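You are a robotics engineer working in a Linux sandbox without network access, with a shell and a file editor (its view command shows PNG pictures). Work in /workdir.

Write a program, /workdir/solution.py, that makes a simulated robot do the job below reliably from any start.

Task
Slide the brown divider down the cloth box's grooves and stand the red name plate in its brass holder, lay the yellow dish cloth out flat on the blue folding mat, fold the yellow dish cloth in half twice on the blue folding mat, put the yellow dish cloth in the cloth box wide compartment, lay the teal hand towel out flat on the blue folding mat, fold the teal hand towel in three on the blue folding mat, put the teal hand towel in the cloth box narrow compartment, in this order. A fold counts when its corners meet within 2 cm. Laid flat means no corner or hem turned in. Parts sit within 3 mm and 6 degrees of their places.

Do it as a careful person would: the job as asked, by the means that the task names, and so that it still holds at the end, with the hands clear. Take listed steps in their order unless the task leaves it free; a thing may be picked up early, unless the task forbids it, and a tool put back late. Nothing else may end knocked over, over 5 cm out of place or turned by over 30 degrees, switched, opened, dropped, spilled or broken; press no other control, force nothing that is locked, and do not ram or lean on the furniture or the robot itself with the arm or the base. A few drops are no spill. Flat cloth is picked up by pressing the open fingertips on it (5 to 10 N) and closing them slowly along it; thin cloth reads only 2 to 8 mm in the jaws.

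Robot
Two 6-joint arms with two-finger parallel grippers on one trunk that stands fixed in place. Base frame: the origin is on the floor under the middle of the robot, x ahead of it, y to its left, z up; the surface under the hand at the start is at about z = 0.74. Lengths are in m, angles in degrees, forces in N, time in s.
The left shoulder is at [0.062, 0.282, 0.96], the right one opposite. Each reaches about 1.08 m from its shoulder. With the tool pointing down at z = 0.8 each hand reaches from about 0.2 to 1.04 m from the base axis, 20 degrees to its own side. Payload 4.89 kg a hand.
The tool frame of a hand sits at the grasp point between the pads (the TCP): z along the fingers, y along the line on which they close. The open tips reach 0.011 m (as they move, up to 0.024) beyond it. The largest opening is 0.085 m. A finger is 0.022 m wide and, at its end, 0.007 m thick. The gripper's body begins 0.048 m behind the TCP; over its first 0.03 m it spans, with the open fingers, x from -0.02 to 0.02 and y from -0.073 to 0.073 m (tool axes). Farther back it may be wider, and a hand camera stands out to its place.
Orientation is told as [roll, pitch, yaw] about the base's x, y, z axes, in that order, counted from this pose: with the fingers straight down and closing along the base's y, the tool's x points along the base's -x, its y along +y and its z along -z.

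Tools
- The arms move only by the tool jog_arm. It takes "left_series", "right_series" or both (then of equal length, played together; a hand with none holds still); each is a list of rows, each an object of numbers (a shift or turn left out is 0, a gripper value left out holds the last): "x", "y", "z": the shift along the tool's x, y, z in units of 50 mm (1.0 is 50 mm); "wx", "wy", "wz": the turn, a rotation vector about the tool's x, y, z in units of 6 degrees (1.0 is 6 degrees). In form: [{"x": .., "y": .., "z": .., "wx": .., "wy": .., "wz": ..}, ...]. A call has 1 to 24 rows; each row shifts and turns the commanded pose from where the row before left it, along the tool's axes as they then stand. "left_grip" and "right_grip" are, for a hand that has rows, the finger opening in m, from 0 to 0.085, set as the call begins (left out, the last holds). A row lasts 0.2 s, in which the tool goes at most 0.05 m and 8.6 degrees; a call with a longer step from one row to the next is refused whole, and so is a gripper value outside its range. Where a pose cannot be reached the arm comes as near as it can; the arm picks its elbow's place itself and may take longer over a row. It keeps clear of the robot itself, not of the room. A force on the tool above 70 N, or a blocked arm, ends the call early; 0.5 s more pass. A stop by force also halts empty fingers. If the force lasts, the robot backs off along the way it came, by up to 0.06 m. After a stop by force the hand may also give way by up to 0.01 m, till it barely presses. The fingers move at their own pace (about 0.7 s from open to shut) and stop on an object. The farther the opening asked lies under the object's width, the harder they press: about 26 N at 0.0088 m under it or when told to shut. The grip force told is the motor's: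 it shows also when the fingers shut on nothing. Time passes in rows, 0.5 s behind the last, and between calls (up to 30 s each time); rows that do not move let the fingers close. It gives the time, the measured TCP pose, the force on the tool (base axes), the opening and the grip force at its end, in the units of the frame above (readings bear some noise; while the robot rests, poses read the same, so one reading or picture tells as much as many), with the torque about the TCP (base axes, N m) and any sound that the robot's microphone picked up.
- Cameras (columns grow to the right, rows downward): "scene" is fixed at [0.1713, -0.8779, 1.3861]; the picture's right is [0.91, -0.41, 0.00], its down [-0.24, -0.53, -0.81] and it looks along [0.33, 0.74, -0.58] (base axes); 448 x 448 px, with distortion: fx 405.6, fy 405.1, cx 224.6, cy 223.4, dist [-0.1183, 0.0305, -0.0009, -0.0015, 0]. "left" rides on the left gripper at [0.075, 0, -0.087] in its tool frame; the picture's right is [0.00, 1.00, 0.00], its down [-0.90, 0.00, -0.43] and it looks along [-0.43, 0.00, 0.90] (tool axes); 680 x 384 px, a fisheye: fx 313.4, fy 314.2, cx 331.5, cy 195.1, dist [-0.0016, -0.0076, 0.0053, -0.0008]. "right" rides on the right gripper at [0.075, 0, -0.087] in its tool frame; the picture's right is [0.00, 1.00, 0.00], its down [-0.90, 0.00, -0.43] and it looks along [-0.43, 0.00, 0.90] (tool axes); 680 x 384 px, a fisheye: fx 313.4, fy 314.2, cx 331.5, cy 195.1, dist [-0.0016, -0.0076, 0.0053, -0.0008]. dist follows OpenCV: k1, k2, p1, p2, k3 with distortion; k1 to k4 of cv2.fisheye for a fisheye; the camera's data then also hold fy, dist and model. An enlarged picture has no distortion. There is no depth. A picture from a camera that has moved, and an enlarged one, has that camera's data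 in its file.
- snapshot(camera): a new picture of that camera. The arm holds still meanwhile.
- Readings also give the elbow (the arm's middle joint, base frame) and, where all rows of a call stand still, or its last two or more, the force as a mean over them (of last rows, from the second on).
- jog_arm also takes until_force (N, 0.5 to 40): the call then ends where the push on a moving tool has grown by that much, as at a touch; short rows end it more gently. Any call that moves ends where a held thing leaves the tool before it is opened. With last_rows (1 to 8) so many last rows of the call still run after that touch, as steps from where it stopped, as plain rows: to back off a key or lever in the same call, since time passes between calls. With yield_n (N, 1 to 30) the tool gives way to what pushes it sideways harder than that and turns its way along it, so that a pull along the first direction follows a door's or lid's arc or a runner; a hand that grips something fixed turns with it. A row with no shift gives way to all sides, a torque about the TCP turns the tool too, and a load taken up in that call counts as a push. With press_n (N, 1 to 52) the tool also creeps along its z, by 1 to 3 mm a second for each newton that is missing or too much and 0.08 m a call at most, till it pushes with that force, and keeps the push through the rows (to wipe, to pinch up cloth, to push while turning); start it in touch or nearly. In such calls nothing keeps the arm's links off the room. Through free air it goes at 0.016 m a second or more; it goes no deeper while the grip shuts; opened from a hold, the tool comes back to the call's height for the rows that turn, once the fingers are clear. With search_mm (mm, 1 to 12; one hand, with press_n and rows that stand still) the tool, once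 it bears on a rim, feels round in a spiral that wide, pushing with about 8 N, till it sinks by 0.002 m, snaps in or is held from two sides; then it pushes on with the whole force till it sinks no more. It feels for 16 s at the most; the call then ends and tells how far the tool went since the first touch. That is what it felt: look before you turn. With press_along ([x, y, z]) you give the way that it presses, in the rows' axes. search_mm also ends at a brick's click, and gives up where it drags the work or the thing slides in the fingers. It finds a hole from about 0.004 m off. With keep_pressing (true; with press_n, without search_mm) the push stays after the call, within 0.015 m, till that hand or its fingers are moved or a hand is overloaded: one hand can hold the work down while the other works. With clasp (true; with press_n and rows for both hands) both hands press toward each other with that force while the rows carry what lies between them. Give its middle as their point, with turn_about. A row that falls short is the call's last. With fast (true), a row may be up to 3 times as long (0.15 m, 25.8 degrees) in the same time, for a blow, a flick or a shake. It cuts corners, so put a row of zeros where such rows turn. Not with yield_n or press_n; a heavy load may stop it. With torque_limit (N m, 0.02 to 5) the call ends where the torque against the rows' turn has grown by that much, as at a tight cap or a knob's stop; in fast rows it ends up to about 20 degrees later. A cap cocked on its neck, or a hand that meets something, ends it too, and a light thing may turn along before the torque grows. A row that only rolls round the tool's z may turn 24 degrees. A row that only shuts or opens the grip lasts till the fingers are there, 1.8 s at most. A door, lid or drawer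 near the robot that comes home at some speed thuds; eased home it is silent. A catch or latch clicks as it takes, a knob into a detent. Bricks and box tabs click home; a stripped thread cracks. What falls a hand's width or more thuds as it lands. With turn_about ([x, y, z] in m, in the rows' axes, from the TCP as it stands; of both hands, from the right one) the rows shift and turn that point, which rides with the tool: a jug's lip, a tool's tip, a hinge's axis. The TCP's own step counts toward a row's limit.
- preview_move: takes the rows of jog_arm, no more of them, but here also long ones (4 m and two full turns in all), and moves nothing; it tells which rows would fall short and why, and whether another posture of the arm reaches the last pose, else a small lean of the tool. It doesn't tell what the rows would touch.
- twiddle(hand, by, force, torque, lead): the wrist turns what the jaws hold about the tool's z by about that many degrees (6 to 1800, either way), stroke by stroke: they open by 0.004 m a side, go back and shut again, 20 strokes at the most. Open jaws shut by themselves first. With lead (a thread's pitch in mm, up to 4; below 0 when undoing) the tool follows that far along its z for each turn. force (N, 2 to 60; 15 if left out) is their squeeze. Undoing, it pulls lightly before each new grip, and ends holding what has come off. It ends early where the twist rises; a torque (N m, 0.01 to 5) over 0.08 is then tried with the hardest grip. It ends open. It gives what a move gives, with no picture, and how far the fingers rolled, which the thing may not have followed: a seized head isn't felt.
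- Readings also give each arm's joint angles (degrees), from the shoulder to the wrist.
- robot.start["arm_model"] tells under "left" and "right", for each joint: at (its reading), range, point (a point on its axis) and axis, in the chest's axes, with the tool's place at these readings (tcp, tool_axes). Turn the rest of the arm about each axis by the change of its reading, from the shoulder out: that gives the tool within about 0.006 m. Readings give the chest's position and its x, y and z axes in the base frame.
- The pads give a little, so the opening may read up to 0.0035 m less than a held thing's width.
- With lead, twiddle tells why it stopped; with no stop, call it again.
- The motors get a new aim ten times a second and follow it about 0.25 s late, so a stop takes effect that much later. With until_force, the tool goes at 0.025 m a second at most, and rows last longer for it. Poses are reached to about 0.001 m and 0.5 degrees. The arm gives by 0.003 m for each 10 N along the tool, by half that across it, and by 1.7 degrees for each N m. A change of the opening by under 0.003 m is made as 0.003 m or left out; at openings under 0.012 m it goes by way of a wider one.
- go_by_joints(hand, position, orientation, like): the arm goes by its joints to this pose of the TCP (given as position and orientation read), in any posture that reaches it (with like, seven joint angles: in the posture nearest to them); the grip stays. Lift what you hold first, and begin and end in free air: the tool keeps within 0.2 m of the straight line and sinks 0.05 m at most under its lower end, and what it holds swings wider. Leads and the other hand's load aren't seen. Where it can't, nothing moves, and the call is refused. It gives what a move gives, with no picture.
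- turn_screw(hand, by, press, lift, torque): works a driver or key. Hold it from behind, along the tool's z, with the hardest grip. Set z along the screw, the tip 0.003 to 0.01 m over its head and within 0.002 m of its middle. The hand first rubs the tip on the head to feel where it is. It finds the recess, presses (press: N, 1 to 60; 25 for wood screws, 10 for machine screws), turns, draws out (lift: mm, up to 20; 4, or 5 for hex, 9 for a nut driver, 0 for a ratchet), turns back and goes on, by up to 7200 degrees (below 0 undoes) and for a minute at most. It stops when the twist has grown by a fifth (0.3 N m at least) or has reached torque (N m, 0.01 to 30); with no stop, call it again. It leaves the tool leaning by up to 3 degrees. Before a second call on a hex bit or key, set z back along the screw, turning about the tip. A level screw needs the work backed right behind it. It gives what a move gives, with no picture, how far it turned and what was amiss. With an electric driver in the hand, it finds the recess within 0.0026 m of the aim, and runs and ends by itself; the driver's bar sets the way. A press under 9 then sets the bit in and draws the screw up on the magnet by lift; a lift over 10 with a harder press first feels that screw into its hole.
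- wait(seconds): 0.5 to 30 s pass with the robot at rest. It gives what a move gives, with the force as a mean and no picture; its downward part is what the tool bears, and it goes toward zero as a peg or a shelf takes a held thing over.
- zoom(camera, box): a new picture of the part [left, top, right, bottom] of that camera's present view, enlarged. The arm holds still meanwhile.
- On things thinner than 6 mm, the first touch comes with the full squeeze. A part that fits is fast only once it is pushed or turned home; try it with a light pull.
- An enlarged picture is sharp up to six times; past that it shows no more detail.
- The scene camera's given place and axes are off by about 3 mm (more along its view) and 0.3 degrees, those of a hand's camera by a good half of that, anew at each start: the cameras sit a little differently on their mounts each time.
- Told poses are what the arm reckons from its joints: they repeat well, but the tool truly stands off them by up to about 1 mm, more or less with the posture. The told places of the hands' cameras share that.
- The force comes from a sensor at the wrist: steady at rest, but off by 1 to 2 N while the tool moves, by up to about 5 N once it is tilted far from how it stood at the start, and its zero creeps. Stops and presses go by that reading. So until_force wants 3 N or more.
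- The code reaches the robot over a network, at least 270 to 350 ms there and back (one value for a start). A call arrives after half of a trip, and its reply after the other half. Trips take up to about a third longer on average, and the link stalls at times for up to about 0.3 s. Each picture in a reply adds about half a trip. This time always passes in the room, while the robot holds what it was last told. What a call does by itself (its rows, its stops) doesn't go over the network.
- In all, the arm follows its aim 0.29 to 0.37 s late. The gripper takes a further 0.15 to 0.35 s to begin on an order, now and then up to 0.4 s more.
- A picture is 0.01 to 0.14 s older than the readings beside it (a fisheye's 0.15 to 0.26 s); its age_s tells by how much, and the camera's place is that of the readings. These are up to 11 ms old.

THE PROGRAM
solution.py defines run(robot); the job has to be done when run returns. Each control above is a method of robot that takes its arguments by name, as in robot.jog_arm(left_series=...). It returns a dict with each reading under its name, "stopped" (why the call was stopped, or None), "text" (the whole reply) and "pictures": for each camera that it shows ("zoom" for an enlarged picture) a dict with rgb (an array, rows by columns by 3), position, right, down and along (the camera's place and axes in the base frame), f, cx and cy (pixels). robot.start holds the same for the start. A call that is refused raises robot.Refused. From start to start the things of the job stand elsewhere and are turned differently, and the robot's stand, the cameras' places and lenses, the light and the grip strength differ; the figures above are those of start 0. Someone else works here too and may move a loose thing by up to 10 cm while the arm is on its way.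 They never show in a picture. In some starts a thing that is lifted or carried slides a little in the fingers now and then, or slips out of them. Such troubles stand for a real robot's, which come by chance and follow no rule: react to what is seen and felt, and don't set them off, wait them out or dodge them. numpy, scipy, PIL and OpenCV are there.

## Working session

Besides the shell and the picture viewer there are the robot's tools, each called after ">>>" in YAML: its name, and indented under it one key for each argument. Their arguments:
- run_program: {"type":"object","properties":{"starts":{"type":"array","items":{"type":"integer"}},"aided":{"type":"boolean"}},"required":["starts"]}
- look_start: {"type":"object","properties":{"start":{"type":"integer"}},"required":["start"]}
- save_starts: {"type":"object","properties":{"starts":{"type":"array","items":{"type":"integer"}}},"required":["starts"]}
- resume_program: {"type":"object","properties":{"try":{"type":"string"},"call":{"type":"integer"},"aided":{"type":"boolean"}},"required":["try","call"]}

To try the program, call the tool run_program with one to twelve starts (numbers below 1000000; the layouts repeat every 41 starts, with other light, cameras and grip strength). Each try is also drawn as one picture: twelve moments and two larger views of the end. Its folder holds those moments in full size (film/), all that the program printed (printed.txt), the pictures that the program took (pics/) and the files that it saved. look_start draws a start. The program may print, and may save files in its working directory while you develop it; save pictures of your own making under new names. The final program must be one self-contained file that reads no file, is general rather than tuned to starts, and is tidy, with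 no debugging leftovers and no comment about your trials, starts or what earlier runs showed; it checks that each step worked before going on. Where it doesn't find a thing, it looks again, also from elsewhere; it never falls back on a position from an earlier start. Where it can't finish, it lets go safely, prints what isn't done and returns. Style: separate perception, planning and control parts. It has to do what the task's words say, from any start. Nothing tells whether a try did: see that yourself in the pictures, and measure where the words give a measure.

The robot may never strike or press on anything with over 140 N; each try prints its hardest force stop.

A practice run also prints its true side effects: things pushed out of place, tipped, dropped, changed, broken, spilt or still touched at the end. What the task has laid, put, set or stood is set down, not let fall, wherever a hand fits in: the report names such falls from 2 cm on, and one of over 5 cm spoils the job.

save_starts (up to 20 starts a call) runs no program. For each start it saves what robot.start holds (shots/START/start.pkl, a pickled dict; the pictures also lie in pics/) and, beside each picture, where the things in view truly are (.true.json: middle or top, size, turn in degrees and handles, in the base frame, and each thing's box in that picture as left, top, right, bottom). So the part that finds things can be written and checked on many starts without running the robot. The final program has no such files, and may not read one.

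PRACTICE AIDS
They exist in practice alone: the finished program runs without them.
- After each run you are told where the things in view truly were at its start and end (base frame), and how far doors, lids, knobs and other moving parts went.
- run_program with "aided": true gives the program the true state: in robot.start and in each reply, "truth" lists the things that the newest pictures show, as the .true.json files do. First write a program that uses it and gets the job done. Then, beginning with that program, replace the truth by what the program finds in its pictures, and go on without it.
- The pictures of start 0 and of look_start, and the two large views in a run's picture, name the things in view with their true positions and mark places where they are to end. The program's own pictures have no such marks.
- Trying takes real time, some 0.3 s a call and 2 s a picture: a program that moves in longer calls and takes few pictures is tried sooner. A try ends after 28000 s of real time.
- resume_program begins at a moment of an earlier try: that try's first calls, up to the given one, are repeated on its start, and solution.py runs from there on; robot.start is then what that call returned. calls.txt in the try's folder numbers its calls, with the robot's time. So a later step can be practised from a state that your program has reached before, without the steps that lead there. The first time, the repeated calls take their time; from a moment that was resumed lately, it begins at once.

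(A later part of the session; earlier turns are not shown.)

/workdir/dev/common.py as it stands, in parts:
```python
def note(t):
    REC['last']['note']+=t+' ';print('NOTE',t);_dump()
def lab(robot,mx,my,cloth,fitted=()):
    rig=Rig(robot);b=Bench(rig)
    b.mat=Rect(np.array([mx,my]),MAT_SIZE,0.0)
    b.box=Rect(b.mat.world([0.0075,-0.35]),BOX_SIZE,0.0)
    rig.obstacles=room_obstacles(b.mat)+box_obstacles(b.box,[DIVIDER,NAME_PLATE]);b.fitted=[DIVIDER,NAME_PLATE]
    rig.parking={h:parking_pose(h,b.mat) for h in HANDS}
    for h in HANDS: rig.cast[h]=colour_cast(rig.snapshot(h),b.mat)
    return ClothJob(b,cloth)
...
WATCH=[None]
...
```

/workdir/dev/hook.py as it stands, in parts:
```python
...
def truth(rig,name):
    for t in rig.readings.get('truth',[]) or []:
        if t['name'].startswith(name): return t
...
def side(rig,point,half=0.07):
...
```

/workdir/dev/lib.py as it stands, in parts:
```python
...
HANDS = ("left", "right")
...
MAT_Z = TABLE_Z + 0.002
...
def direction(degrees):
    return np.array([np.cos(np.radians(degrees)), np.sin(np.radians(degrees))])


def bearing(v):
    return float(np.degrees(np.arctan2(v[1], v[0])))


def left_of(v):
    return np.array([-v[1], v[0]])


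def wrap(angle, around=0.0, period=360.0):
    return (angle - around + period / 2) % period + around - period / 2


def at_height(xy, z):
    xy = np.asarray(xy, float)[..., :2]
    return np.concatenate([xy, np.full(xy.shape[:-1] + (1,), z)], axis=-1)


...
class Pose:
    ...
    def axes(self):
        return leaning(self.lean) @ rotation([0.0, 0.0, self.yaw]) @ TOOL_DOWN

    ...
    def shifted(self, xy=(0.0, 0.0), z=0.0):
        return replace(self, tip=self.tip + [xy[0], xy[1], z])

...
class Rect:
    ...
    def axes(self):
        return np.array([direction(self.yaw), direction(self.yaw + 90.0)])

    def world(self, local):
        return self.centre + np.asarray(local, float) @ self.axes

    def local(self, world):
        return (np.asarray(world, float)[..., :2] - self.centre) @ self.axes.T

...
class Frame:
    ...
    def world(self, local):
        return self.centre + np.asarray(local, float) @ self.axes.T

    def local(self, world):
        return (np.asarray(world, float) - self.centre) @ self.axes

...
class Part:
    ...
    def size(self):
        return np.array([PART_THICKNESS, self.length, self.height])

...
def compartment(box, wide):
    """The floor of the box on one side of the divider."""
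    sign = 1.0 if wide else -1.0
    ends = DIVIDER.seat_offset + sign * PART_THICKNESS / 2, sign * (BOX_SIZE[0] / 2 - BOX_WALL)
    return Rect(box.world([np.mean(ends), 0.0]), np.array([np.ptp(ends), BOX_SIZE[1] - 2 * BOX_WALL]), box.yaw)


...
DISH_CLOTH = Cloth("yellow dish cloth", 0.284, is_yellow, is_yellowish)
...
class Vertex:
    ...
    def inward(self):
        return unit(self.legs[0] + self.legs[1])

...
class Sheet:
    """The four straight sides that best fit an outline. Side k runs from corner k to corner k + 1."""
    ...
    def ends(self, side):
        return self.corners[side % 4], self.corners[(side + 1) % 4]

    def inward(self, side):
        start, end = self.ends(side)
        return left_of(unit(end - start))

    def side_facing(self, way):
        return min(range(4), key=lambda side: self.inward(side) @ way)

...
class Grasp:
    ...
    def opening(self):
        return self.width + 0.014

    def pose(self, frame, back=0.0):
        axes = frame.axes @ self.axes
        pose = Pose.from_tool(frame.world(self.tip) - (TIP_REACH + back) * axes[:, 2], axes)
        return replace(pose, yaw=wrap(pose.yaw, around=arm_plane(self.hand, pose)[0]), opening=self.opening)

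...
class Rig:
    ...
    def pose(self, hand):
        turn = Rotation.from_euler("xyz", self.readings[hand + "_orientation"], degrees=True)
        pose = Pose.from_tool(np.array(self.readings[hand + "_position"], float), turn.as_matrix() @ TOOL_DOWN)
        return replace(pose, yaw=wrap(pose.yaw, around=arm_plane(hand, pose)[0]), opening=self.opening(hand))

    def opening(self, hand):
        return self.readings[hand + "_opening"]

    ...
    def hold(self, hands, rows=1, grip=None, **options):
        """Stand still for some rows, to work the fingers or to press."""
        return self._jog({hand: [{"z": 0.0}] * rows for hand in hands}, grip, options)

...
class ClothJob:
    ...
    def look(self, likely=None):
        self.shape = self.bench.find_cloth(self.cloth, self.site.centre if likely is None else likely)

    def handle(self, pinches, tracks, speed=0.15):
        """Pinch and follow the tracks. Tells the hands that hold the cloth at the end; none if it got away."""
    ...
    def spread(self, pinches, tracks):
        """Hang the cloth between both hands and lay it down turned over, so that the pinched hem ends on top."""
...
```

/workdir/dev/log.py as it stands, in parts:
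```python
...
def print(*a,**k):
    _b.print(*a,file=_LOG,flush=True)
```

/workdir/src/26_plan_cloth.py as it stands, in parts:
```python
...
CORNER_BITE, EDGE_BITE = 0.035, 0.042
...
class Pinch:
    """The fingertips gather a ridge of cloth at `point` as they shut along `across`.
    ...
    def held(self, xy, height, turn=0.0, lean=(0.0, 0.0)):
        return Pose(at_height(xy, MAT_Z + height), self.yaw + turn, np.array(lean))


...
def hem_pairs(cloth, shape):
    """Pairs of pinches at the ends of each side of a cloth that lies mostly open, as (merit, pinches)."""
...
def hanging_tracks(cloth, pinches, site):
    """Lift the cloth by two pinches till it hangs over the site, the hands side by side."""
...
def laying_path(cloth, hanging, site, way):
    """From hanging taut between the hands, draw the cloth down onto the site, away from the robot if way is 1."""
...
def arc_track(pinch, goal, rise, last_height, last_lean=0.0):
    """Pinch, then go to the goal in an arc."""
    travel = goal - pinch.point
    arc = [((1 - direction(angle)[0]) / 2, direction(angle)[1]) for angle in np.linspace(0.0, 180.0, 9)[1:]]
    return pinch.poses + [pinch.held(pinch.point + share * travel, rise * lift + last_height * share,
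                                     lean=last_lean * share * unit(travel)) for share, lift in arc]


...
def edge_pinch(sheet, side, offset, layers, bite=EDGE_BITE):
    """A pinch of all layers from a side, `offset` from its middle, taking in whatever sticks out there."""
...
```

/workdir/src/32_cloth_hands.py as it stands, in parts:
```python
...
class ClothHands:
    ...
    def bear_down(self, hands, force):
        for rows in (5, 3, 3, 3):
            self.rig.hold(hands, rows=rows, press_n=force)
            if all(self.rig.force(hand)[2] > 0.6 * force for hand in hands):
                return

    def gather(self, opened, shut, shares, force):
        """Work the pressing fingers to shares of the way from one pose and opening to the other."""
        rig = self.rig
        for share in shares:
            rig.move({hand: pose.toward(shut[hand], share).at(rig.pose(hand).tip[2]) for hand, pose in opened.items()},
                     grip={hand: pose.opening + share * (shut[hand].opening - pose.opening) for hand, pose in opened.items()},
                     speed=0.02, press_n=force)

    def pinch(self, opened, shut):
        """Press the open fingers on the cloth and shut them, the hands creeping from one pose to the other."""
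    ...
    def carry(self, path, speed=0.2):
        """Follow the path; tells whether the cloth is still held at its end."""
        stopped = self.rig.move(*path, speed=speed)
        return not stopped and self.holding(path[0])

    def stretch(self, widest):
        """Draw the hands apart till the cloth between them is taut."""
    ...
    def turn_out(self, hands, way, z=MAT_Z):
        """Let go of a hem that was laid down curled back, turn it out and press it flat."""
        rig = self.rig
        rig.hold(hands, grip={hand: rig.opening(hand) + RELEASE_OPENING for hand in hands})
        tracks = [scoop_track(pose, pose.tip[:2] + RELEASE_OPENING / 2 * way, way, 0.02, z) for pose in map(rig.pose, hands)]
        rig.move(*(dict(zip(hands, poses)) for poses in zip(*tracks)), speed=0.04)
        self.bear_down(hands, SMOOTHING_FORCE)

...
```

```bash
cd /workdir && cat src/20_plan_arm.py; grep -n "def compartment" -A14 src/13_parts.py; cat dev/b.sh dev/build.sh dev/common.py dev/hook.py dev/t21.py dev/t17.py
```

```text
# =============================================================================
# Planning: reach, clearance and viewpoints
# =============================================================================

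ARM_BASE = {"left": np.array([0.06, 0.42, 0.96]), "right": np.array([0.06, -0.42, 0.96])}
UPPER_ARM, FOREARM = 0.425, 0.392
WRIST_ACROSS, WRIST_AHEAD, WRIST_TO_TCP = 0.127, 0.100, 0.242
WRIST_RANGE, MOST_FIRST_LEAN = 168.0, 19.0
HAND_CLEARANCE, ROOM_CLEARANCE = 0.022, 0.003


def arm_plane(hand, pose):
    """The bearing of the arm's plane, and the distance and height of the forearm's end in it."""
    fingers = pose.axes[:, 2]
    wrist = pose.tip - (TIP_REACH + WRIST_TO_TCP) * fingers - ARM_BASE[hand]
    span = max(np.hypot(wrist[0], wrist[1]), 1.01 * WRIST_ACROSS)
    azimuth = bearing(wrist) + SIDE[hand] * np.degrees(np.arcsin(WRIST_ACROSS / span))
    ahead = unit([-fingers[2], fingers[:2] @ direction(azimuth)])
    return azimuth, np.array([np.sqrt(span ** 2 - WRIST_ACROSS ** 2), wrist[2]]) - WRIST_AHEAD * ahead


def spare_reach(hand, pose):
    """How much farther the arm could stretch at this pose."""
    return UPPER_ARM + FOREARM - np.linalg.norm(arm_plane(hand, pose)[1])


def sideways(pose, way):
    """The part of a level vector along which the hand can lean with both fingertips staying level."""
    return direction(pose.yaw) * np.clip(2.0 * direction(pose.yaw) @ way, -1.0, 1.0)


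def within_reach(hand, pose, spare=0.015, level=False):
    """The pose, leaning toward the shoulder as far as the arm needs."""
    home = unit((ARM_BASE[hand] - pose.tip)[:2])
    home = sideways(pose, home) if level else home
    for _ in range(50):
        if spare_reach(hand, pose) >= spare:
            break
        pose = replace(pose, lean=pose.lean + home)
    return pose


@dataclass
class Obstacle:
    footprint: Rect
    top: float


def hand_spheres(hand, pose):
    """Centres and radii of spheres that cover the fingers, gripper, camera, wrist and forearm."""
    half = pose.opening / 2
    parts = [(0, 0, z, 0.041) for z in (-0.095, -0.135, -0.175, -0.22, -0.262)] + [(0.081, 0, -0.1, 0.03)]
    for side in (1, -1):
        parts += [(0, side * (half + 0.002), 0.015, 0.009), (0, side * (half + 0.004), -0.004, 0.012),
                  (0, side * (half + 0.02), -0.027, 0.016), (0, side * (0.046 + 0.2 * half), -0.061, 0.019)]
    parts = np.array(parts)
    azimuth, end = arm_plane(hand, pose)
    length = np.linalg.norm(end)
    along = (length ** 2 + UPPER_ARM ** 2 - FOREARM ** 2) / (2 * length)
    elbow = along * unit(end) + np.sqrt(max(UPPER_ARM ** 2 - along ** 2, 0.0)) * left_of(unit(end))
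    elbow, end = (ARM_BASE[hand] + at_height(point[0] * direction(azimuth), point[1]) for point in (elbow, end))
    bend = end + at_height(WRIST_ACROSS * direction(azimuth - 90.0 * SIDE[hand]), 0.0)
    wrist = pose.tcp - WRIST_TO_TCP * pose.axes[:, 2]
    links = np.vstack([(wrist + bend) / 2, np.linspace(1.15 * bend - 0.15 * end, end, 3), np.linspace(end, elbow, 6)[1:]])
    return (np.vstack([pose.tcp + parts[:, :3] @ pose.axes.T, links]),
            np.r_[parts[:, 3], np.full(len(links) - 1, 0.043), 0.06])


def hand_gap(poses):
    """The free space between the two hands."""
    if len(poses) < 2:
        return np.inf
    (first, first_radii), (second, second_radii) = (hand_spheres(h, p) for h, p in poses.items())
    return np.min(np.linalg.norm(first[:, None] - second, axis=2) - first_radii[:, None] - second_radii)


def room_gap(hand, pose, obstacles):
    """The free space between a hand and the nearest obstacle."""
    centres, radii = hand_spheres(hand, pose)
    gap = np.inf
    for obstacle in obstacles:
        outside = np.column_stack([np.abs(obstacle.footprint.local(centres)) - obstacle.footprint.size / 2,
                                   centres[:, 2] - obstacle.top])
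        gap = min(gap, np.min(np.linalg.norm(outside.clip(0), axis=1) - radii))
    return gap


def ways_to_follow(hand, track, obstacles):
    """The track as the hand can follow it: with the camera on either side, where that is possible."""
    track = [within_reach(hand, pose, spare=0.008, level=k < 2) for k, pose in enumerate(track)]
    azimuths = [arm_plane(hand, pose)[0] for pose in track]
    if any(spare_reach(hand, pose) < 0.0 for pose in track):
        return []
    ways = [[replace(pose, yaw=pose.yaw + turn) for pose in track] for turn in np.arange(-540.0, 541.0, 180.0)]
    return [way for way in ways
            if all(abs(pose.yaw - azimuth) < WRIST_RANGE for pose, azimuth in zip(way, azimuths))
            and all(room_gap(hand, pose, obstacles) >= ROOM_CLEARANCE for pose in way)]


def assign_hands(tracks, parking, obstacles):
    """Give each of one or two tracks of poses a hand, the wrists leaning apart as far as they must.

    Returns the waypoints, each {hand: Pose} in the tracks' order; or None if the hands have no room.
    """
    apart = [unit((first.tip - last.tip)[:2]) for first, last in zip(tracks[0], tracks[-1])]
    options = []
    for hands in (HANDS, HANDS[::-1]):
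        if any(SIDE[hands[0]] * way[1] < -0.35 for way in apart):
            continue
        for lean in (0.0, 6.0, 12.0, 18.0) if len(tracks) == 2 else (0.0,):
            ways = [ways_to_follow(hand, [replace(p, lean=p.lean + lean * sideways(p, sign * a))
                                          for p, a in zip(track, apart)], obstacles)
                    for hand, track, sign in zip(hands, tracks, (1, -1))]
            for choice in product(*ways):
                path = [dict(zip(hands, poses)) for poses in zip(*choice)]
                gap = min(hand_gap({**parking, **poses}) for poses in path)
                tilts = [[distance(p.lean, q.lean) for p, q in zip(way, track)] for way, track in zip(choice, tracks)]
                turn = sum(abs(way[0].yaw) for way in choice)
                if gap >= HAND_CLEARANCE and max(tilt[0] for tilt in tilts) <= MOST_FIRST_LEAN:
                    options.append((sum(3 * tilt[0] + max(tilt) for tilt in tilts) - 100 * min(gap, 0.06) - gap + turn / 200, path))
            if options and options[-1][0] < 4 * lean:
                break
    return min(options, key=lambda option: option[0])[1] if options else None


def route(starts, goals, clear, obstacles):
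    """Waypoints from starts to goals, the fingertips above `clear` and the hands apart on the way."""
    def raised(poses, aside=(0.0, 0.0)):
        poses = {hand: pose.at(max(pose.tip[2], clear)) for hand, pose in poses.items()}
        for hand, way in zip(HANDS, aside):
            if way:
                poses[hand] = replace(poses[hand].shifted((0.0, SIDE[hand] * way)), lean=np.zeros(2))
        return {hand: within_reach(hand, pose, spare=0.004) for hand, pose in poses.items()}

    def margin(poses):
        return min(hand_gap(poses) - HAND_CLEARANCE, *(room_gap(h, p, obstacles) - 0.01 for h, p in poses.items()))

    enough = min(0.005, margin(raised(starts)) - 0.003, margin(raised(goals)) - 0.003)
    options = []
    for aside in ((0.0, 0.0), (0.04, 0.04), (0.0, 0.12), (0.09, 0.09), (0.0, 0.24), (0.15, 0.15), (-0.06, 0.1)):
        stages = [raised(starts), raised(starts, aside), raised(goals, aside), raised(goals)]
        least = min(margin({hand: first[hand].toward(second[hand], share) for hand in HANDS})
                    for first, second, count in zip(stages, stages[1:], (3, 12, 3))
                    for share in np.linspace(0, 1, count))
        options.append((least, stages + [goals]))
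        if least >= enough:
            break
    return max(options, key=lambda option: option[0])[1]


def viewpoint(eye, target, yaw=0.0):
    """The pose that puts the camera at `eye`, the target's row amid those clear of the fingers."""
    ahead = direction(yaw)
    sight = np.degrees(np.arctan2((target - eye)[:2] @ ahead, eye[2] - target[2]))
    pose = Pose(np.zeros(3), yaw, ahead * (CAMERA_TILT - 14.5 - sight))
    return replace(pose, tip=eye + pose.axes @ ([0.0, 0.0, TIP_REACH] - CAMERA_MOUNT))


def reachable_eye(hand, eye, target, obstacles):
    """The camera's place, drawn back toward the shoulder as far as the arm and the room ask."""
    back = at_height(unit((ARM_BASE[hand] - eye)[:2]), 0.0)
    for _ in range(60):
        pose = viewpoint(eye, target)
        if spare_reach(hand, pose) >= 0.015 and room_gap(hand, replace(pose, opening=WIDE_OPEN), obstacles) > 0.0:
            break
        eye = eye + 0.01 * back
    return eye


def overhead_viewpoint(hand, target, height, obstacles, back=0.02):
    return viewpoint(reachable_eye(hand, target + [-back, 0.0, height], target, obstacles), target)


def stereo_viewpoints(hand, region, z, obstacles, spread):
    """Three camera places over a region, not in one line, as near to overhead as the arm reaches."""
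    target = at_height((region.min(axis=0) + region.max(axis=0)) / 2, z)
    height = float(np.clip(1.32 * np.ptp(region[:, 0]), 0.27, 0.54))
    eye = reachable_eye(hand, target + [0.0, 0.0, height], target, obstacles)
    offsets = spread * height * np.array([[0, 0, 0], [-0.3, SIDE[hand], 0], [-1, 0.1 * SIDE[hand], 0]])
    return [viewpoint(reachable_eye(hand, eye + offset, target, obstacles), target) for offset in offsets]


def nearer_hand(xy):
    return "left" if xy[1] > 0.0 else "right"


def lookouts(likely, obstacles, height, back):
    """Hands and poses from which to search the table, beginning with the likely place."""
    for xy in (likely, (0.62, 0.1), (0.62, -0.2), (0.62, -0.45), (0.85, -0.3), (0.85, 0.02), (0.6, 0.3), (0.48, 0.02)):
        yield nearer_hand(xy), overhead_viewpoint(nearer_hand(xy), at_height(xy, TABLE_Z), height, obstacles, back)


def calibration_poses(mat):
    """Both hands over the mat's sides, their cameras facing three ways in turn."""
    return [{hand: Pose(at_height(mat.world([-0.06, 0.17 * SIDE[hand]]), TABLE_Z + 0.21), yaw) for hand in HANDS}
            for yaw in (-90.0, 0.0, 90.0)]


def room_obstacles(mat):
    """The wall behind the table and the cupboard to its left."""
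    return [Obstacle(Rect(mat.world(centre), np.array(size), 0.0), 2.0)
            for centre, size in (((0.6, 0.0), (0.4, 3.0)), ((0.3, 0.835), (0.8, 0.6)))]


def box_obstacles(box, parts):
    """The walls of the box and the parts that sit in it."""
    walls = [Rect(box.world(way * (box.size - BOX_WALL) / 2), np.where(way, BOX_WALL, box.size), box.yaw)
             for way in np.array([[1, 0], [-1, 0], [0, 1], [0, -1]])]
    return ([Obstacle(wall, BOX_RIM_Z) for wall in walls]
            + [Obstacle(Rect(part.seat(box).centre[:2], part.size[:2], box.yaw), BOX_FLOOR_Z + part.height) for part in parts])


def parking_pose(hand, mat):
    return Pose(at_height(mat.world([-0.2, 0.3 * SIDE[hand]]), TABLE_Z + 0.26), 0.0)

45:def compartment(box, wide):
46-    """The floor of the box on one side of the divider."""
47-    sign = 1.0 if wide else -1.0
48-    ends = DIVIDER.seat_offset + sign * PART_THICKNESS / 2, sign * (BOX_SIZE[0] / 2 - BOX_WALL)
49-    return Rect(box.world([np.mean(ends), 0.0]), np.array([np.ptp(ends), BOX_SIZE[1] - 2 * BOX_WALL]), box.yaw)
50-
51-
52-def spot_box(picture, mat):
53-    """The box's rim, roughly; or None."""
54-    table = table_top(mat)
55-    raster = Raster(table.corners(), 0.003)
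56-    colours = chroma(raster.view(picture, BOX_RIM_Z))
57-    coloured = is_wood(*colours) | is_yellow(*colours) | is_tealish(*colours)
58-    coloured &= mat.overhang(raster.xy) > -0.1
59-    coloured = ndimage.binary_fill_holes(cv2.morphologyEx(np.uint8(coloured), cv2.MORPH_CLOSE, raster.disc(0.006)))
#!/bin/bash
cd /workdir; dev/build.sh dev/hook.py dev/rec.py dev/common.py "$@"
#!/bin/bash
# usage: build.sh [dev tails...]  -> solution.py ; also dev/lib.py
cd /workdir
cat src/*.py > dev/lib.py
if [ $# -eq 0 ]; then cp dev/lib.py solution.py; else cat dev/lib.py dev/log.py "$@" > solution.py; fi
python3 -m py_compile solution.py && echo built; date
def note(t):
    REC['last']['note']+=t+' ';print('NOTE',t);_dump()
def lab(robot,mx,my,cloth,fitted=()):
    rig=Rig(robot);b=Bench(rig)
    b.mat=Rect(np.array([mx,my]),MAT_SIZE,0.0)
    b.box=Rect(b.mat.world([0.0075,-0.35]),BOX_SIZE,0.0)
    rig.obstacles=room_obstacles(b.mat)+box_obstacles(b.box,[DIVIDER,NAME_PLATE]);b.fitted=[DIVIDER,NAME_PLATE]
    rig.parking={h:parking_pose(h,b.mat) for h in HANDS}
    for h in HANDS: rig.cast[h]=colour_cast(rig.snapshot(h),b.mat)
    return ClothJob(b,cloth)
def tipshot(rig,h,r=0.045):
    t=rig.pose(h).tip
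    keep(rig.close_up(h,t+r*np.array([[1,1,0],[1,-1,0],[-1,1,0],[-1,-1,0],[0,0,1]])).data)
def spread(J,tag=''):
    c=np.array(truth(J.rig,J.cloth.name)['own_corners'])*1000
    s=Sheet(J.shape.outline)
    _b.print(tag,np.int32((c-c.mean(0)).round()).tolist(),'max %.0f'%max(distance(a,b) for a in c for b in c),'len',np.int32((s.lengths*1000).round()).tolist())
WATCH=[None]
_c3=Rig._call
def _c4(self,control,**a):
    r=_c3(self,control,**a)
    t=WATCH[0] and control=='jog_arm' and truth(self,WATCH[0])
    if t: print('   C',' '.join('%d,%d,%d'%(round(c[0]*1000),round(c[1]*1000),round(c[2]*1000-742)) for c in t['own_corners']))
    return r
Rig._call=_c4

import pickle, time, traceback
def truth(rig,name):
    for t in rig.readings.get('truth',[]) or []:
        if t['name'].startswith(name): return t
def tc(rig,name):
    t=truth(rig,name)
    return t and (t['own_corners'],t['lies_open'],t['top_z'])
def guarded(f):
    def run(robot):
        try: f(robot)
        except Exception:
            print(traceback.format_exc());_b.print(traceback.format_exc()[-90:])
    return run
NCALL=[0]
_oc=Rig._call
def _lc(self,control,**a):
    t=time.time();r=_oc(self,control,**a);NCALL[0]+=1
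    if control=='jog_arm':
        hs=[h for h in HANDS if h+'_series' in a]
        print('  #%d jog %d rows real %.1f clock %.1f'%(NCALL[0],len(a[hs[0]+'_series']),time.time()-t,r['clock']),{k:v for k,v in a.items() if 'series' not in k},*[(h[0],self.pose(h).tip.round(4).tolist(),round(float(self.pose(h).yaw),1),self.pose(h).lean.round(1).tolist(),r[h+'_ft_force'],r[h+'_opening'],r[h+'_grasp_force'],round(float(r[h+'_ft_torque'][0]),3)) for h in hs],('TOUCH '+r['stopped'][11:32] if 'as much as' in (r['stopped'] or '') else (r['stopped'] or '')[:200]),[l[:260] for l in r['text'].split('\n') if not l.startswith(('left_','right_','chest','clock','left joints','right joints')) and not (r['stopped'] and r['stopped'][:25] in l)] or '')
    return r
Rig._call=_lc

def side(rig,point,half=0.07):
    if 'scene' not in rig.lens: rig.lens['scene']=rig._call('snapshot',camera='scene')['pictures']['scene']
    d=rig.lens['scene']
    A=np.array([d['right'],d['down'],d['along']]);s=A@(np.array(point)-d['position'])
    u=s[:2]/s[2];r2=u@u;u=u*(1+d['dist'][0]*r2+d['dist'][1]*r2*r2)
    c=np.array([d['cx'],d['cy']])+d['f']*u;w=max(20,d['f']*half/s[2])
    box=[int(np.clip(v,0,448)) for v in (*(c-w),*(c+w))]
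    try: keep(rig._call('zoom',camera='scene',box=box)['pictures']['zoom'])
    except Exception as e: print('side',e)
def keep(d):
    im=np.asarray(d['rgb']).astype(np.float32);im=np.clip(im*(215/np.percentile(im,99)),0,255).astype(np.uint8)
    cv2.imwrite('shot%03d.jpg'%NCALL[0],im[:,:,::-1])
@guarded
def run(robot):
    J=lab(robot,0.52,-0.08,DISH_CLOTH);H=J.hands;rig=J.rig;H.second_try=False;WATCH[0]='yellow'
    J.look()
    sheet=Sheet(J.shape.outline);note('fold2')
    p,t,w=flipping(sheet,sheet.side_facing([1,0]))
    hs=J.handle(p,t,0.1)
    H.turn_out(hs,w,MAT_Z+0.007)
    J.stroke(H.uncurl,[uncurling_track(tr[-1].tip[:2]+0.038*w,w,4) for tr in t])
    J.look();spread(J,'quarter')
def collect(rig,mat,box):
    out={'cal':[],'mat':(mat.centre,mat.size,mat.yaw)}
    def rec(p,h): return dict(p.data,truth=rig.readings.get('truth'),tcp=rig.pose(h).tcp,axes=rig.pose(h).axes,hand=h,cast=rig.cast[h])
    for x,z,yaws in ((-0.06,0.95,(-90,0,90)),(-0.12,0.84,(90,0,-90))):
        for yaw in yaws:
            rig.move({h:Pose(at_height(mat.world([x,0.17*SIDE[h]]),z),float(yaw)) for h in HANDS})
            out['cal']+=[rec(rig.snapshot(h),h) for h in HANDS]
    def shot(name,eye,target,pts,yaw=0.0):
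        rig.travel({'right':within_reach('right',viewpoint(np.array(eye),np.array(target),yaw))})
        out[name]=rec(rig.close_up('right',pts),'right')
    t=at_height(box.centre,0.776)
    shot('box',t+[-0.06,0,0.47],t-[0.01,0,0],at_height(box.corners(0.03),0.776))
    t=at_height(box.world([0.1635,0]),0.776)
    shot('holder',t+[-0.02,0,0.2],t,at_height(Rect(t[:2],np.array([.06,.1]),0.0).corners(),0.776))
    t=at_height(mat.world([0.26,-0.07]),0.78)
    shot('rest',t+[-0.17,0,0.27],t,at_height(Rect(t[:2],np.array([.26,.48]),0.0).corners(),0.77))
    pickle.dump(out,open('rigid.pkl','wb'))
@guarded
def run(robot):
    rig,mat,box=setup(robot)
    collect(rig,mat,box)
    key=KEYS.get(round(robot.start['left_position'][0]*1e4),0)
    cloth=DISH_CLOTH if key%2==0 else HAND_TOWEL
    J=begin(rig,mat,cloth);H=J.hands
    try: J.flatten()
    except StepFailed as e: print('FAILED',e)
    if J.shape.area<0.9*cloth.side**2: return
    H.second_try=False
    near=lambda: J.look(Rect(J.site.centre,np.array([.3,.3]),0.0).corners(0.02))
    if cloth is DISH_CLOTH:
        sheet=Sheet(J.shape.outline);note('fold1')
        p,t,w=halving(sheet,sheet.side_facing([0,1]),1,J.site);hs=J.handle(p,t);hs and H.release(hs,0.03*w);near()
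        sheet=Sheet(J.shape.outline);note('fold2')
        p,t,w=flipping(sheet,sheet.side_facing([-1,0]));hs=J.handle(p,t,0.1);hs and H.turn_out(hs,w,MAT_Z+0.007);near()
        comp=Rect(box.world([0.06,0]),np.array([.179,.284]),0.0)
        sheet=Sheet(J.shape.outline);note('stow')
        p,t,w=stowing(sheet,sheet.side_facing([-1,0]),4,comp)
    else:
        sheet=Sheet(J.shape.outline);note('pleat')
        p,t,w=pleating(sheet,sheet.side_facing([1,0]));hs=J.handle(p,t,0.1);hs and H.release(hs,0.035*w);near()
        comp=Rect(box.world([-0.0935,0]),np.array([.113,.284]),0.0)
        sheet=Sheet(J.shape.outline);note('stow')
        p,t,w=stowing_crosswise(sheet,sheet.side_facing([1,0]),(0.0,) if key%4==1 else (-0.08,0.08),comp)
    hs=J.handle(p,t,0.1);hs and rig.hold(hs,grip=0.035)
    J.look(comp.corners(0.02),BOX_FLOOR_Z);note('dab')
    J.stroke(H.iron,[stroke_track(tr[-1].tip[:2]+0.005*w,tr[-1].tip[:2]+0.006*w,BOX_FLOOR_Z+0.008) for tr in t])
    J.look(comp.corners(0.02),BOX_FLOOR_Z)
```

```bash
cd /workdir && cat dev/show.sh dev/log.py | head -40; cat > dev/t22.py <<'EOF'
def flipping_at(sheet, side, insets, extra=0.004):
    """insets: from the open side"""
    along=-left_of(sheet.inward(side))
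    sign=OPEN_SIGN*np.sign(along[1])
    offsets=[sign*(sheet.lengths[side]/2-i) for i in insets]
    pinches = [edge_pinch(sheet, side, offset, 2) for offset in offsets]
    goals = [edge_pinch(sheet, side + 2, -offset, 2, EDGE_BITE + extra).point for offset in offsets]
    return pinches, [arc_track(pinch, goal, 0.075, 0.017) for pinch, goal in zip(pinches, goals)], pinches[0].across
@guarded
def run(robot):
    global OPEN_SIGN
    J=lab(robot,0.52,-0.08,DISH_CLOTH);H=J.hands;rig=J.rig;H.second_try=False;WATCH[0]='yellow'
    J.look()
    c=np.array(truth(rig,'yellow')['own_corners']);OPEN_SIGN=np.sign(c[:,1].mean()-J.shape.centre[1]);_b.print('open',OPEN_SIGN)
    sheet=Sheet(J.shape.outline);note('fold2')
    p,t,w=flipping_at(sheet,sheet.side_facing([1,0]),INSETS)
    hs=J.handle(p,t,0.1)
    H.turn_out(hs,w,MAT_Z+0.007)
    J.look();spread(J,'quarter');side(rig,at_height(J.shape.centre,0.75),0.1)
EOF
echo "INSETS=[0.058]" > /tmp/v.py; dev/b.sh /tmp/v.py dev/t22.py
```

```text
#!/bin/bash
# montage of the newest resume run: looks + zooms not belonging to looks
cd /workdir; d=$(ls -d runs/* | sort | tail -1); date; echo $d
grep -E "LOOK|TRIAL|NOTE|Error|FAILED" $d/log.txt | cut -c1-220
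python3 - $d ${1:-6} ${2:-300} ${3:-0.18} <<'P'
import sys,glob,json;sys.path.insert(0,'dev')
from looks import *
d=sys.argv[1];px=int(sys.argv[3])
ims=[draw(f,px,float(sys.argv[4])) for f in sorted(glob.glob(d+'/look*.pkl'))]
for f in sorted(glob.glob(d+'/shot*.jpg')):
    im=cv2.resize(cv2.imread(f),(px,px),interpolation=cv2.INTER_AREA);cv2.putText(im,f.split('shot')[1][:-4],(3,12),0,0.45,(0,255,0),1);ims.append(im)
mont(ims,int(sys.argv[2]),'/tmp/m.png')
P
import builtins as _b
_LOG=open('log.txt','w')
def print(*a,**k):
    _b.print(*a,file=_LOG,flush=True)
built
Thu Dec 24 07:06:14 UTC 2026
```

>>> resume_program:
  try: "runs/031_start7"
  call: 97
  aided: true

```text
start 7: the program ran to its end; ended at 242 s after 35 calls; force stops 0; side effects: none; picture: runs/044_start7/film.png
truly, at the start (base frame, m): brown divider middle [0.764, -0.137, 0.768], turned -82.0 degrees; red name plate middle [0.823, -0.129, 0.781], turned -82.0 degrees; yellow dish cloth middle [0.465, 0.197, 0.76], its own corners [[0.442, 0.217, 0.741], [0.45, 0.134, 0.741], [0.519, 0.186, 0.741], [0.449, 0.303, 0.741]], 25% lying open; blue folding mat top [0.52, -0.08, 0.742], turned -90.0 degrees; cloth box wide compartment top [0.587, -0.43, 0.746], turned -90.0 degrees; teal hand towel middle [0.685, 0.207, 0.754], its own corners [[0.764, 0.254, 0.779], [0.758, 0.172, 0.741], [0.714, 0.081, 0.743], [0.553, 0.208, 0.741]], 45% lying open; cloth box narrow compartment top [0.433, -0.43, 0.746], turned -90.0 degrees; cloth box middle [0.535, -0.43, 0.758], turned -90.0 degrees; slotted rest middle [0.794, -0.133, 0.749], turned -82.0 degrees
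truly, at the end (base frame, m): brown divider middle [0.764, -0.137, 0.768], turned -82.0 degrees; red name plate middle [0.823, -0.129, 0.781], turned -82.0 degrees; yellow dish cloth middle [0.441, -0.084, 0.747], its own corners [[0.37, -0.018, 0.743], [0.383, -0.017, 0.759], [0.367, -0.023, 0.76], [0.38, -0.018, 0.752]], 26% lying open; blue folding mat top [0.52, -0.08, 0.742], turned -90.0 degrees; cloth box wide compartment top [0.587, -0.43, 0.746], turned -90.0 degrees; teal hand towel middle [0.685, 0.207, 0.754], its own corners [[0.764, 0.254, 0.779], [0.758, 0.172, 0.741], [0.714, 0.081, 0.743], [0.553, 0.209, 0.743]], 45% lying open; cloth box narrow compartment top [0.433, -0.43, 0.746], turned -90.0 degrees; slotted rest middle [0.794, -0.133, 0.749], turned -82.0 degrees; cloth box middle [0.535, -0.43, 0.758], turned -90.0 degrees
open 1.0
quarter [[-5, 1, -10], [8, 2, 6], [-8, -4, 6], [5, 1, -2]] max 21 len [137, 141, 143, 145]
```

```bash
cd /workdir && dev/show.sh 3 420 0.16
```

```text
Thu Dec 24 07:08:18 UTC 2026
runs/044_start7
LOOK 0 y call 10 area 0.492 len [279. 142. 281. 141.] cd [-1.  1.  2.  5.] sd [1. 1. 1. 1.] ([[0.37, -0.018, 0.743], [0.657, -0.017, 0.743], [0.658, -0.016, 0.745], [0.378, -0.019, 0.758]], 0.51, 0.758)
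NOTE fold2
LOOK 1 y call 33 area 0.245 len [137. 141. 143. 145.] cd [6. 0. 1. 9.] sd [3. 1. 2. 4.] ([[0.37, -0.018, 0.743], [0.383, -0.017, 0.759], [0.367, -0.023, 0.76], [0.38, -0.018, 0.752]], 0.26, 0.769)
```

View /tmp/m.png

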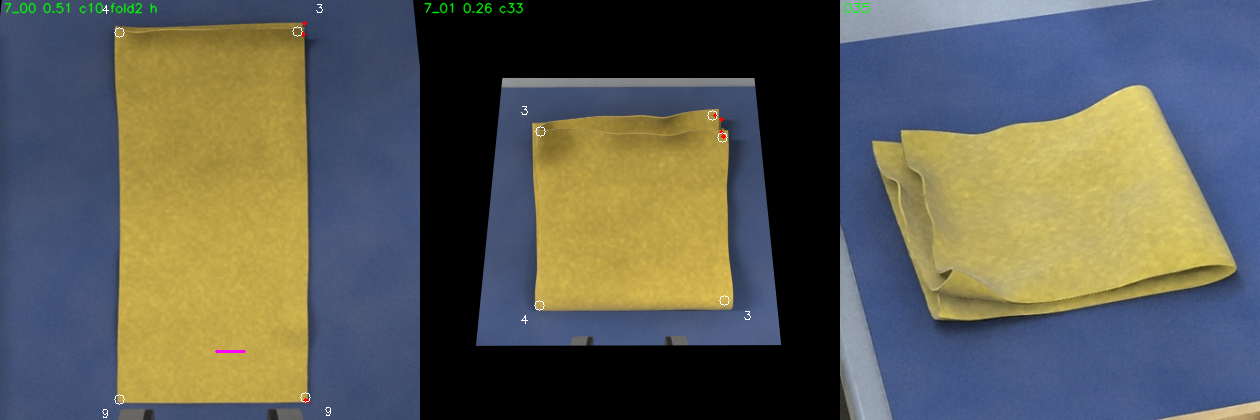

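```bash
cd /workdir && cat > dev/t23.py <<'EOF'
def stow_by(sheet, side, pinch, compartment, lift=0.06):
    inward=sheet.inward(side)
    turn = wrap(compartment.yaw + 90.0 - bearing(inward))
    arm=pinch.point-sheet.centre
    def at(centre,share): return centre+np.linalg.norm(arm)*direction(bearing(arm)+share*turn)
    wall = compartment.size[1] / 2
    lined_up = compartment.world([0.0, max(compartment.local(sheet.centre)[1], wall + 0.11)])
    track = pinch.poses
    for share in np.linspace(0.0, 1.0, 5):
        track.append(pinch.held(at(sheet.centre+share*(lined_up-sheet.centre),share), 0.02 + 0.02 * share, share * turn))
    places = ((wall + 0.08, lift), (wall + 0.02, lift), (0.0, 0.035), (-0.03, 0.02), (-0.025, 0.012))
    return [pinch], [track + [pinch.held(at(compartment.world([0.0, y]),1.0), z, turn) for y, z in places]], -compartment.axes[1]
@guarded
def run(robot):
    J=lab(robot,0.52,-0.08,DISH_CLOTH);H=J.hands;rig=J.rig;H.second_try=False;WATCH[0]='yellow'
    J.look();spread(J,'before')
    sheet=Sheet(J.shape.outline);note('stow '+V)
    s=sheet.side_facing([1,0]);comp=compartment(J.bench.box,True)
    mid=np.mean(sheet.ends(s),axis=0);inw=sheet.inward(s)
    if V=='3': p=edge_pinch(sheet,s,0.0,4,0.022)
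    if V=='1': p=Pinch(mid+0.009*inw,left_of(inw),0.04,4)
    if V=='5':
        s=sheet.side_facing([0,-1]);p=edge_pinch(sheet,s,0.0,4,0.042)
    p,t,w=stow_by(sheet,s,p,comp)
    hs=J.handle(p,t,0.1);_b.print('open',[rig.opening(h) for h in hs]);hs and rig.hold(hs,grip=0.035)
    J.look(comp.centre);spread(J,'after');side(rig,at_height(J.shape.centre,0.75),0.12)
EOF
echo "V='3'" > /tmp/v.py; dev/b.sh /tmp/v.py dev/t23.py
```

```text
built
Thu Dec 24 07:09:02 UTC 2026
```

>>> resume_program:
  try: "runs/038_start7"
  call: 135
  aided: true

```text
start 7: the program ran to its end; ended at 296 s after 31 calls; force stops 0; side effects: none; picture: runs/045_start7/film.png
truly, at the start (base frame, m): brown divider middle [0.764, -0.137, 0.768], turned -82.0 degrees; red name plate middle [0.823, -0.129, 0.781], turned -82.0 degrees; yellow dish cloth middle [0.465, 0.197, 0.76], its own corners [[0.442, 0.217, 0.741], [0.45, 0.134, 0.741], [0.519, 0.186, 0.741], [0.449, 0.303, 0.741]], 25% lying open; blue folding mat top [0.52, -0.08, 0.742], turned -90.0 degrees; cloth box wide compartment top [0.587, -0.43, 0.746], turned -90.0 degrees; teal hand towel middle [0.685, 0.207, 0.754], its own corners [[0.764, 0.254, 0.779], [0.758, 0.172, 0.741], [0.714, 0.081, 0.743], [0.553, 0.208, 0.741]], 45% lying open; cloth box narrow compartment top [0.433, -0.43, 0.746], turned -90.0 degrees; cloth box middle [0.535, -0.43, 0.758], turned -90.0 degrees; slotted rest middle [0.794, -0.133, 0.749], turned -82.0 degrees
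truly, at the end (base frame, m): brown divider middle [0.764, -0.137, 0.768], turned -82.0 degrees; red name plate middle [0.823, -0.129, 0.781], turned -82.0 degrees; yellow dish cloth middle [0.583, -0.449, 0.751], its own corners [[0.645, -0.372, 0.747], [0.646, -0.397, 0.768], [0.643, -0.381, 0.768], [0.645, -0.378, 0.757]], 26% lying open; blue folding mat top [0.52, -0.08, 0.742], turned -90.0 degrees; cloth box wide compartment top [0.588, -0.43, 0.746], turned -90.0 degrees; teal hand towel middle [0.685, 0.207, 0.754], its own corners [[0.764, 0.254, 0.779], [0.758, 0.172, 0.741], [0.714, 0.081, 0.743], [0.553, 0.209, 0.743]], 45% lying open; cloth box narrow compartment top [0.434, -0.43, 0.746], turned -90.0 degrees; cloth box middle [0.535, -0.43, 0.758], turned -90.0 degrees; slotted rest middle [0.794, -0.133, 0.749], turned -82.0 degrees
before [[-6, 2, -12], [8, 0, 10], [0, -2, 8], [-2, 0, -6]] max 27 len [135, 141, 129, 142]
open [0.0091]
after [[0, 10, -13], [1, -15, 8], [-2, 1, 8], [0, 4, -3]] max 33 len [150, 152, 158, 153]
```

```bash
cd /workdir && dev/show.sh 3 360 0.16 >/dev/null; cp /tmp/m.png /tmp/m1.png; echo "V='1'" > /tmp/v.py; dev/b.sh /tmp/v.py dev/t23.py
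```

```text
built
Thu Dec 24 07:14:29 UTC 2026
```

>>> resume_program:
  try: "runs/038_start7"
  call: 135
  aided: true

```text
start 7: the program ran to its end; ended at 295 s after 28 calls; force stops 0; side effects: none; picture: runs/046_start7/film.png
truly, at the start (base frame, m): brown divider middle [0.764, -0.137, 0.768], turned -82.0 degrees; red name plate middle [0.823, -0.129, 0.781], turned -82.0 degrees; yellow dish cloth middle [0.465, 0.197, 0.76], its own corners [[0.442, 0.217, 0.741], [0.45, 0.134, 0.741], [0.519, 0.186, 0.741], [0.449, 0.303, 0.741]], 25% lying open; blue folding mat top [0.52, -0.08, 0.742], turned -90.0 degrees; cloth box wide compartment top [0.587, -0.43, 0.746], turned -90.0 degrees; teal hand towel middle [0.685, 0.207, 0.754], its own corners [[0.764, 0.254, 0.779], [0.758, 0.172, 0.741], [0.714, 0.081, 0.743], [0.553, 0.208, 0.741]], 45% lying open; cloth box narrow compartment top [0.433, -0.43, 0.746], turned -90.0 degrees; cloth box middle [0.535, -0.43, 0.758], turned -90.0 degrees; slotted rest middle [0.794, -0.133, 0.749], turned -82.0 degrees
truly, at the end (base frame, m): brown divider middle [0.764, -0.137, 0.768], turned -82.0 degrees; red name plate middle [0.823, -0.129, 0.781], turned -82.0 degrees; yellow dish cloth middle [0.58, -0.449, 0.755], its own corners [[0.612, -0.369, 0.747], [0.647, -0.408, 0.762], [0.636, -0.377, 0.759], [0.621, -0.369, 0.755]], 23% lying open; blue folding mat top [0.52, -0.08, 0.742], turned -90.0 degrees; cloth box wide compartment top [0.588, -0.43, 0.746], turned -90.0 degrees; teal hand towel middle [0.685, 0.207, 0.754], its own corners [[0.764, 0.254, 0.779], [0.758, 0.172, 0.741], [0.714, 0.081, 0.743], [0.553, 0.209, 0.743]], 45% lying open; cloth box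 narrow compartment top [0.434, -0.43, 0.746], turned -90.0 degrees; cloth box middle [0.535, -0.43, 0.758], turned -90.0 degrees; slotted rest middle [0.794, -0.133, 0.749], turned -82.0 degrees
truly, parts that move: number thirty-four staff locker door turns from 0 (shut) to 92 (open) degrees: 0 at the start, 0 to 0 on the way, 0 at the end
before [[-6, 2, -12], [8, 0, 10], [0, -2, 8], [-2, 0, -6]] max 27 len [135, 142, 130, 143]
open [0.0019]
after [[-17, 12, -9], [18, -27, 6], [7, 4, 3], [-8, 12, -1]] max 55 len [148, 171, 129, 151]
```

```bash
cd /workdir && dev/show.sh 3 360 0.16 >/dev/null; cp /tmp/m.png /tmp/m2.png; cat > dev/stack.py <<'EOF'
import sys,cv2,numpy as np
ims=[cv2.imread(f) for f in sys.argv[1:]];w=max(i.shape[1] for i in ims)
cv2.imwrite('/tmp/m.png',np.vstack([np.pad(i,((0,0),(0,w-i.shape[1]),(0,0))) for i in ims]))
EOF
python3 dev/stack.py /tmp/m1.png /tmp/m2.png
```

```text
(no output)
```

View /tmp/m.png

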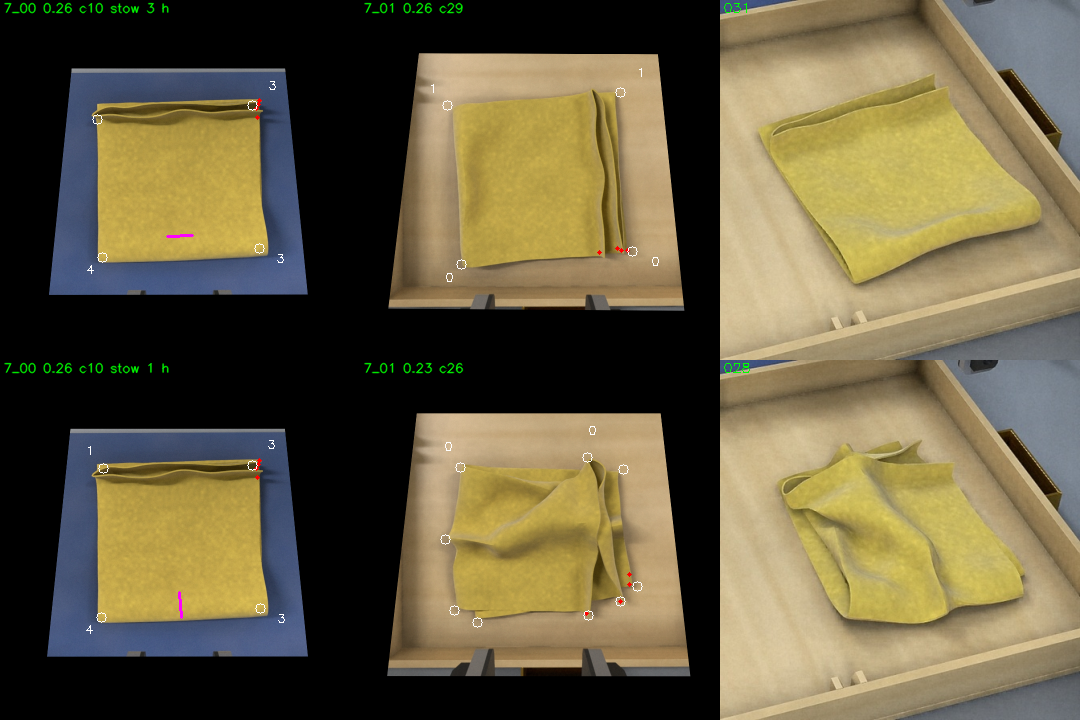

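```bash
cd /workdir && cat > dev/t24.py <<'EOF'
def let_out(H,hands,way):
    rig=H.rig
    H.bear_down(hands,4.0)
    shut={h:replace(rig.pose(h),opening=0.005) for h in hands}
    opened={h:replace(p.shifted(0.02*way),opening=0.045) for h,p in shut.items()}
    H.gather(shut,opened,(0.5,1.0),4.0)
def relay(J,sidev):
    H=J.hands;rig=J.rig
    opts=[p for m,p in hem_pairs(J.cloth,J.shape)]
    pinches=max(opts,key=lambda p:(p[0].point+p[1].point)@sidev)
    tracks=hanging_tracks(J.cloth,pinches,J.site)
    if not J.handle(pinches,tracks,0.2): return note('miss')
    line = pinches[0].point - pinches[1].point
    way = -np.sign(line[1]) * np.copysign(1.0, -left_of(line) @ sum(pinch.across for pinch in pinches))
    H.stretch(1.41*J.cloth.side)
    laying = laying_path(J.cloth, {hand: rig.pose(hand) for hand in HANDS}, J.site, way)
    H.carry(laying[:1]);H.carry(laying[1:],0.17)
    let_out(H,HANDS,way*J.site.axes[0])
    side(rig,rig.pose('right').tip,0.06)
    J.look();_b.print([[round(1000*v) for v in c] for c in truth(rig,J.cloth.name)['own_corners']],round(J.shape.area/J.cloth.side**2,3))
    side(rig,at_height(J.shape.centre,0.75),0.2)
@guarded
def run(robot):
    J=lab(robot,0.52,-0.08,DISH_CLOTH);H=J.hands;rig=J.rig;WATCH[0]='yellow'
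    J.look();_b.print([[round(1000*v) for v in c] for c in truth(rig,J.cloth.name)['own_corners']])
    relay(J,np.array([1,0]))
    relay(J,np.array([-1,0]))
EOF
dev/b.sh dev/t24.py
```

```text
built
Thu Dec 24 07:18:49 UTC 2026
```

>>> resume_program:
  try: "runs/031_start7"
  call: 83
  aided: true

```text
start 7: the program ran to its end; ended at 267 s after 67 calls; force stops 0; side effects: none; picture: runs/047_start7/film.png
truly, at the start (base frame, m): brown divider middle [0.764, -0.137, 0.768], turned -82.0 degrees; red name plate middle [0.823, -0.129, 0.781], turned -82.0 degrees; yellow dish cloth middle [0.465, 0.197, 0.76], its own corners [[0.442, 0.217, 0.741], [0.45, 0.134, 0.741], [0.519, 0.186, 0.741], [0.449, 0.303, 0.741]], 25% lying open; blue folding mat top [0.52, -0.08, 0.742], turned -90.0 degrees; cloth box wide compartment top [0.587, -0.43, 0.746], turned -90.0 degrees; teal hand towel middle [0.685, 0.207, 0.754], its own corners [[0.764, 0.254, 0.779], [0.758, 0.172, 0.741], [0.714, 0.081, 0.743], [0.553, 0.208, 0.741]], 45% lying open; cloth box narrow compartment top [0.433, -0.43, 0.746], turned -90.0 degrees; cloth box middle [0.535, -0.43, 0.758], turned -90.0 degrees; slotted rest middle [0.794, -0.133, 0.749], turned -82.0 degrees
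truly, at the end (base frame, m): brown divider middle [0.764, -0.137, 0.768], turned -82.0 degrees; red name plate middle [0.823, -0.129, 0.781], turned -82.0 degrees; yellow dish cloth middle [0.543, -0.096, 0.744], its own corners [[0.405, -0.24, 0.754], [0.685, -0.239, 0.743], [0.688, 0.049, 0.743], [0.407, 0.047, 0.755]], 100% lying open; blue folding mat top [0.52, -0.08, 0.742], turned -90.0 degrees; cloth box wide compartment top [0.587, -0.43, 0.746], turned -90.0 degrees; teal hand towel middle [0.685, 0.207, 0.754], its own corners [[0.764, 0.254, 0.779], [0.758, 0.172, 0.741], [0.714, 0.081, 0.743], [0.553, 0.209, 0.743]], 45% lying open; cloth box narrow compartment top [0.433, -0.43, 0.746], turned -90.0 degrees; slotted rest middle [0.794, -0.133, 0.749], turned -82.0 degrees
[[386, -241, 753], [669, -238, 743], [669, 48, 743], [387, 43, 753]]
[[374, -242, 752], [640, -240, 744], [633, 46, 743], [374, 39, 753]] 0.941
[[405, -240, 754], [685, -239, 743], [688, 49, 743], [407, 47, 755]] 1.004
```

```bash
cd /workdir && dev/show.sh 4 340 0.2 >/dev/null
```

```text
(no output)
```

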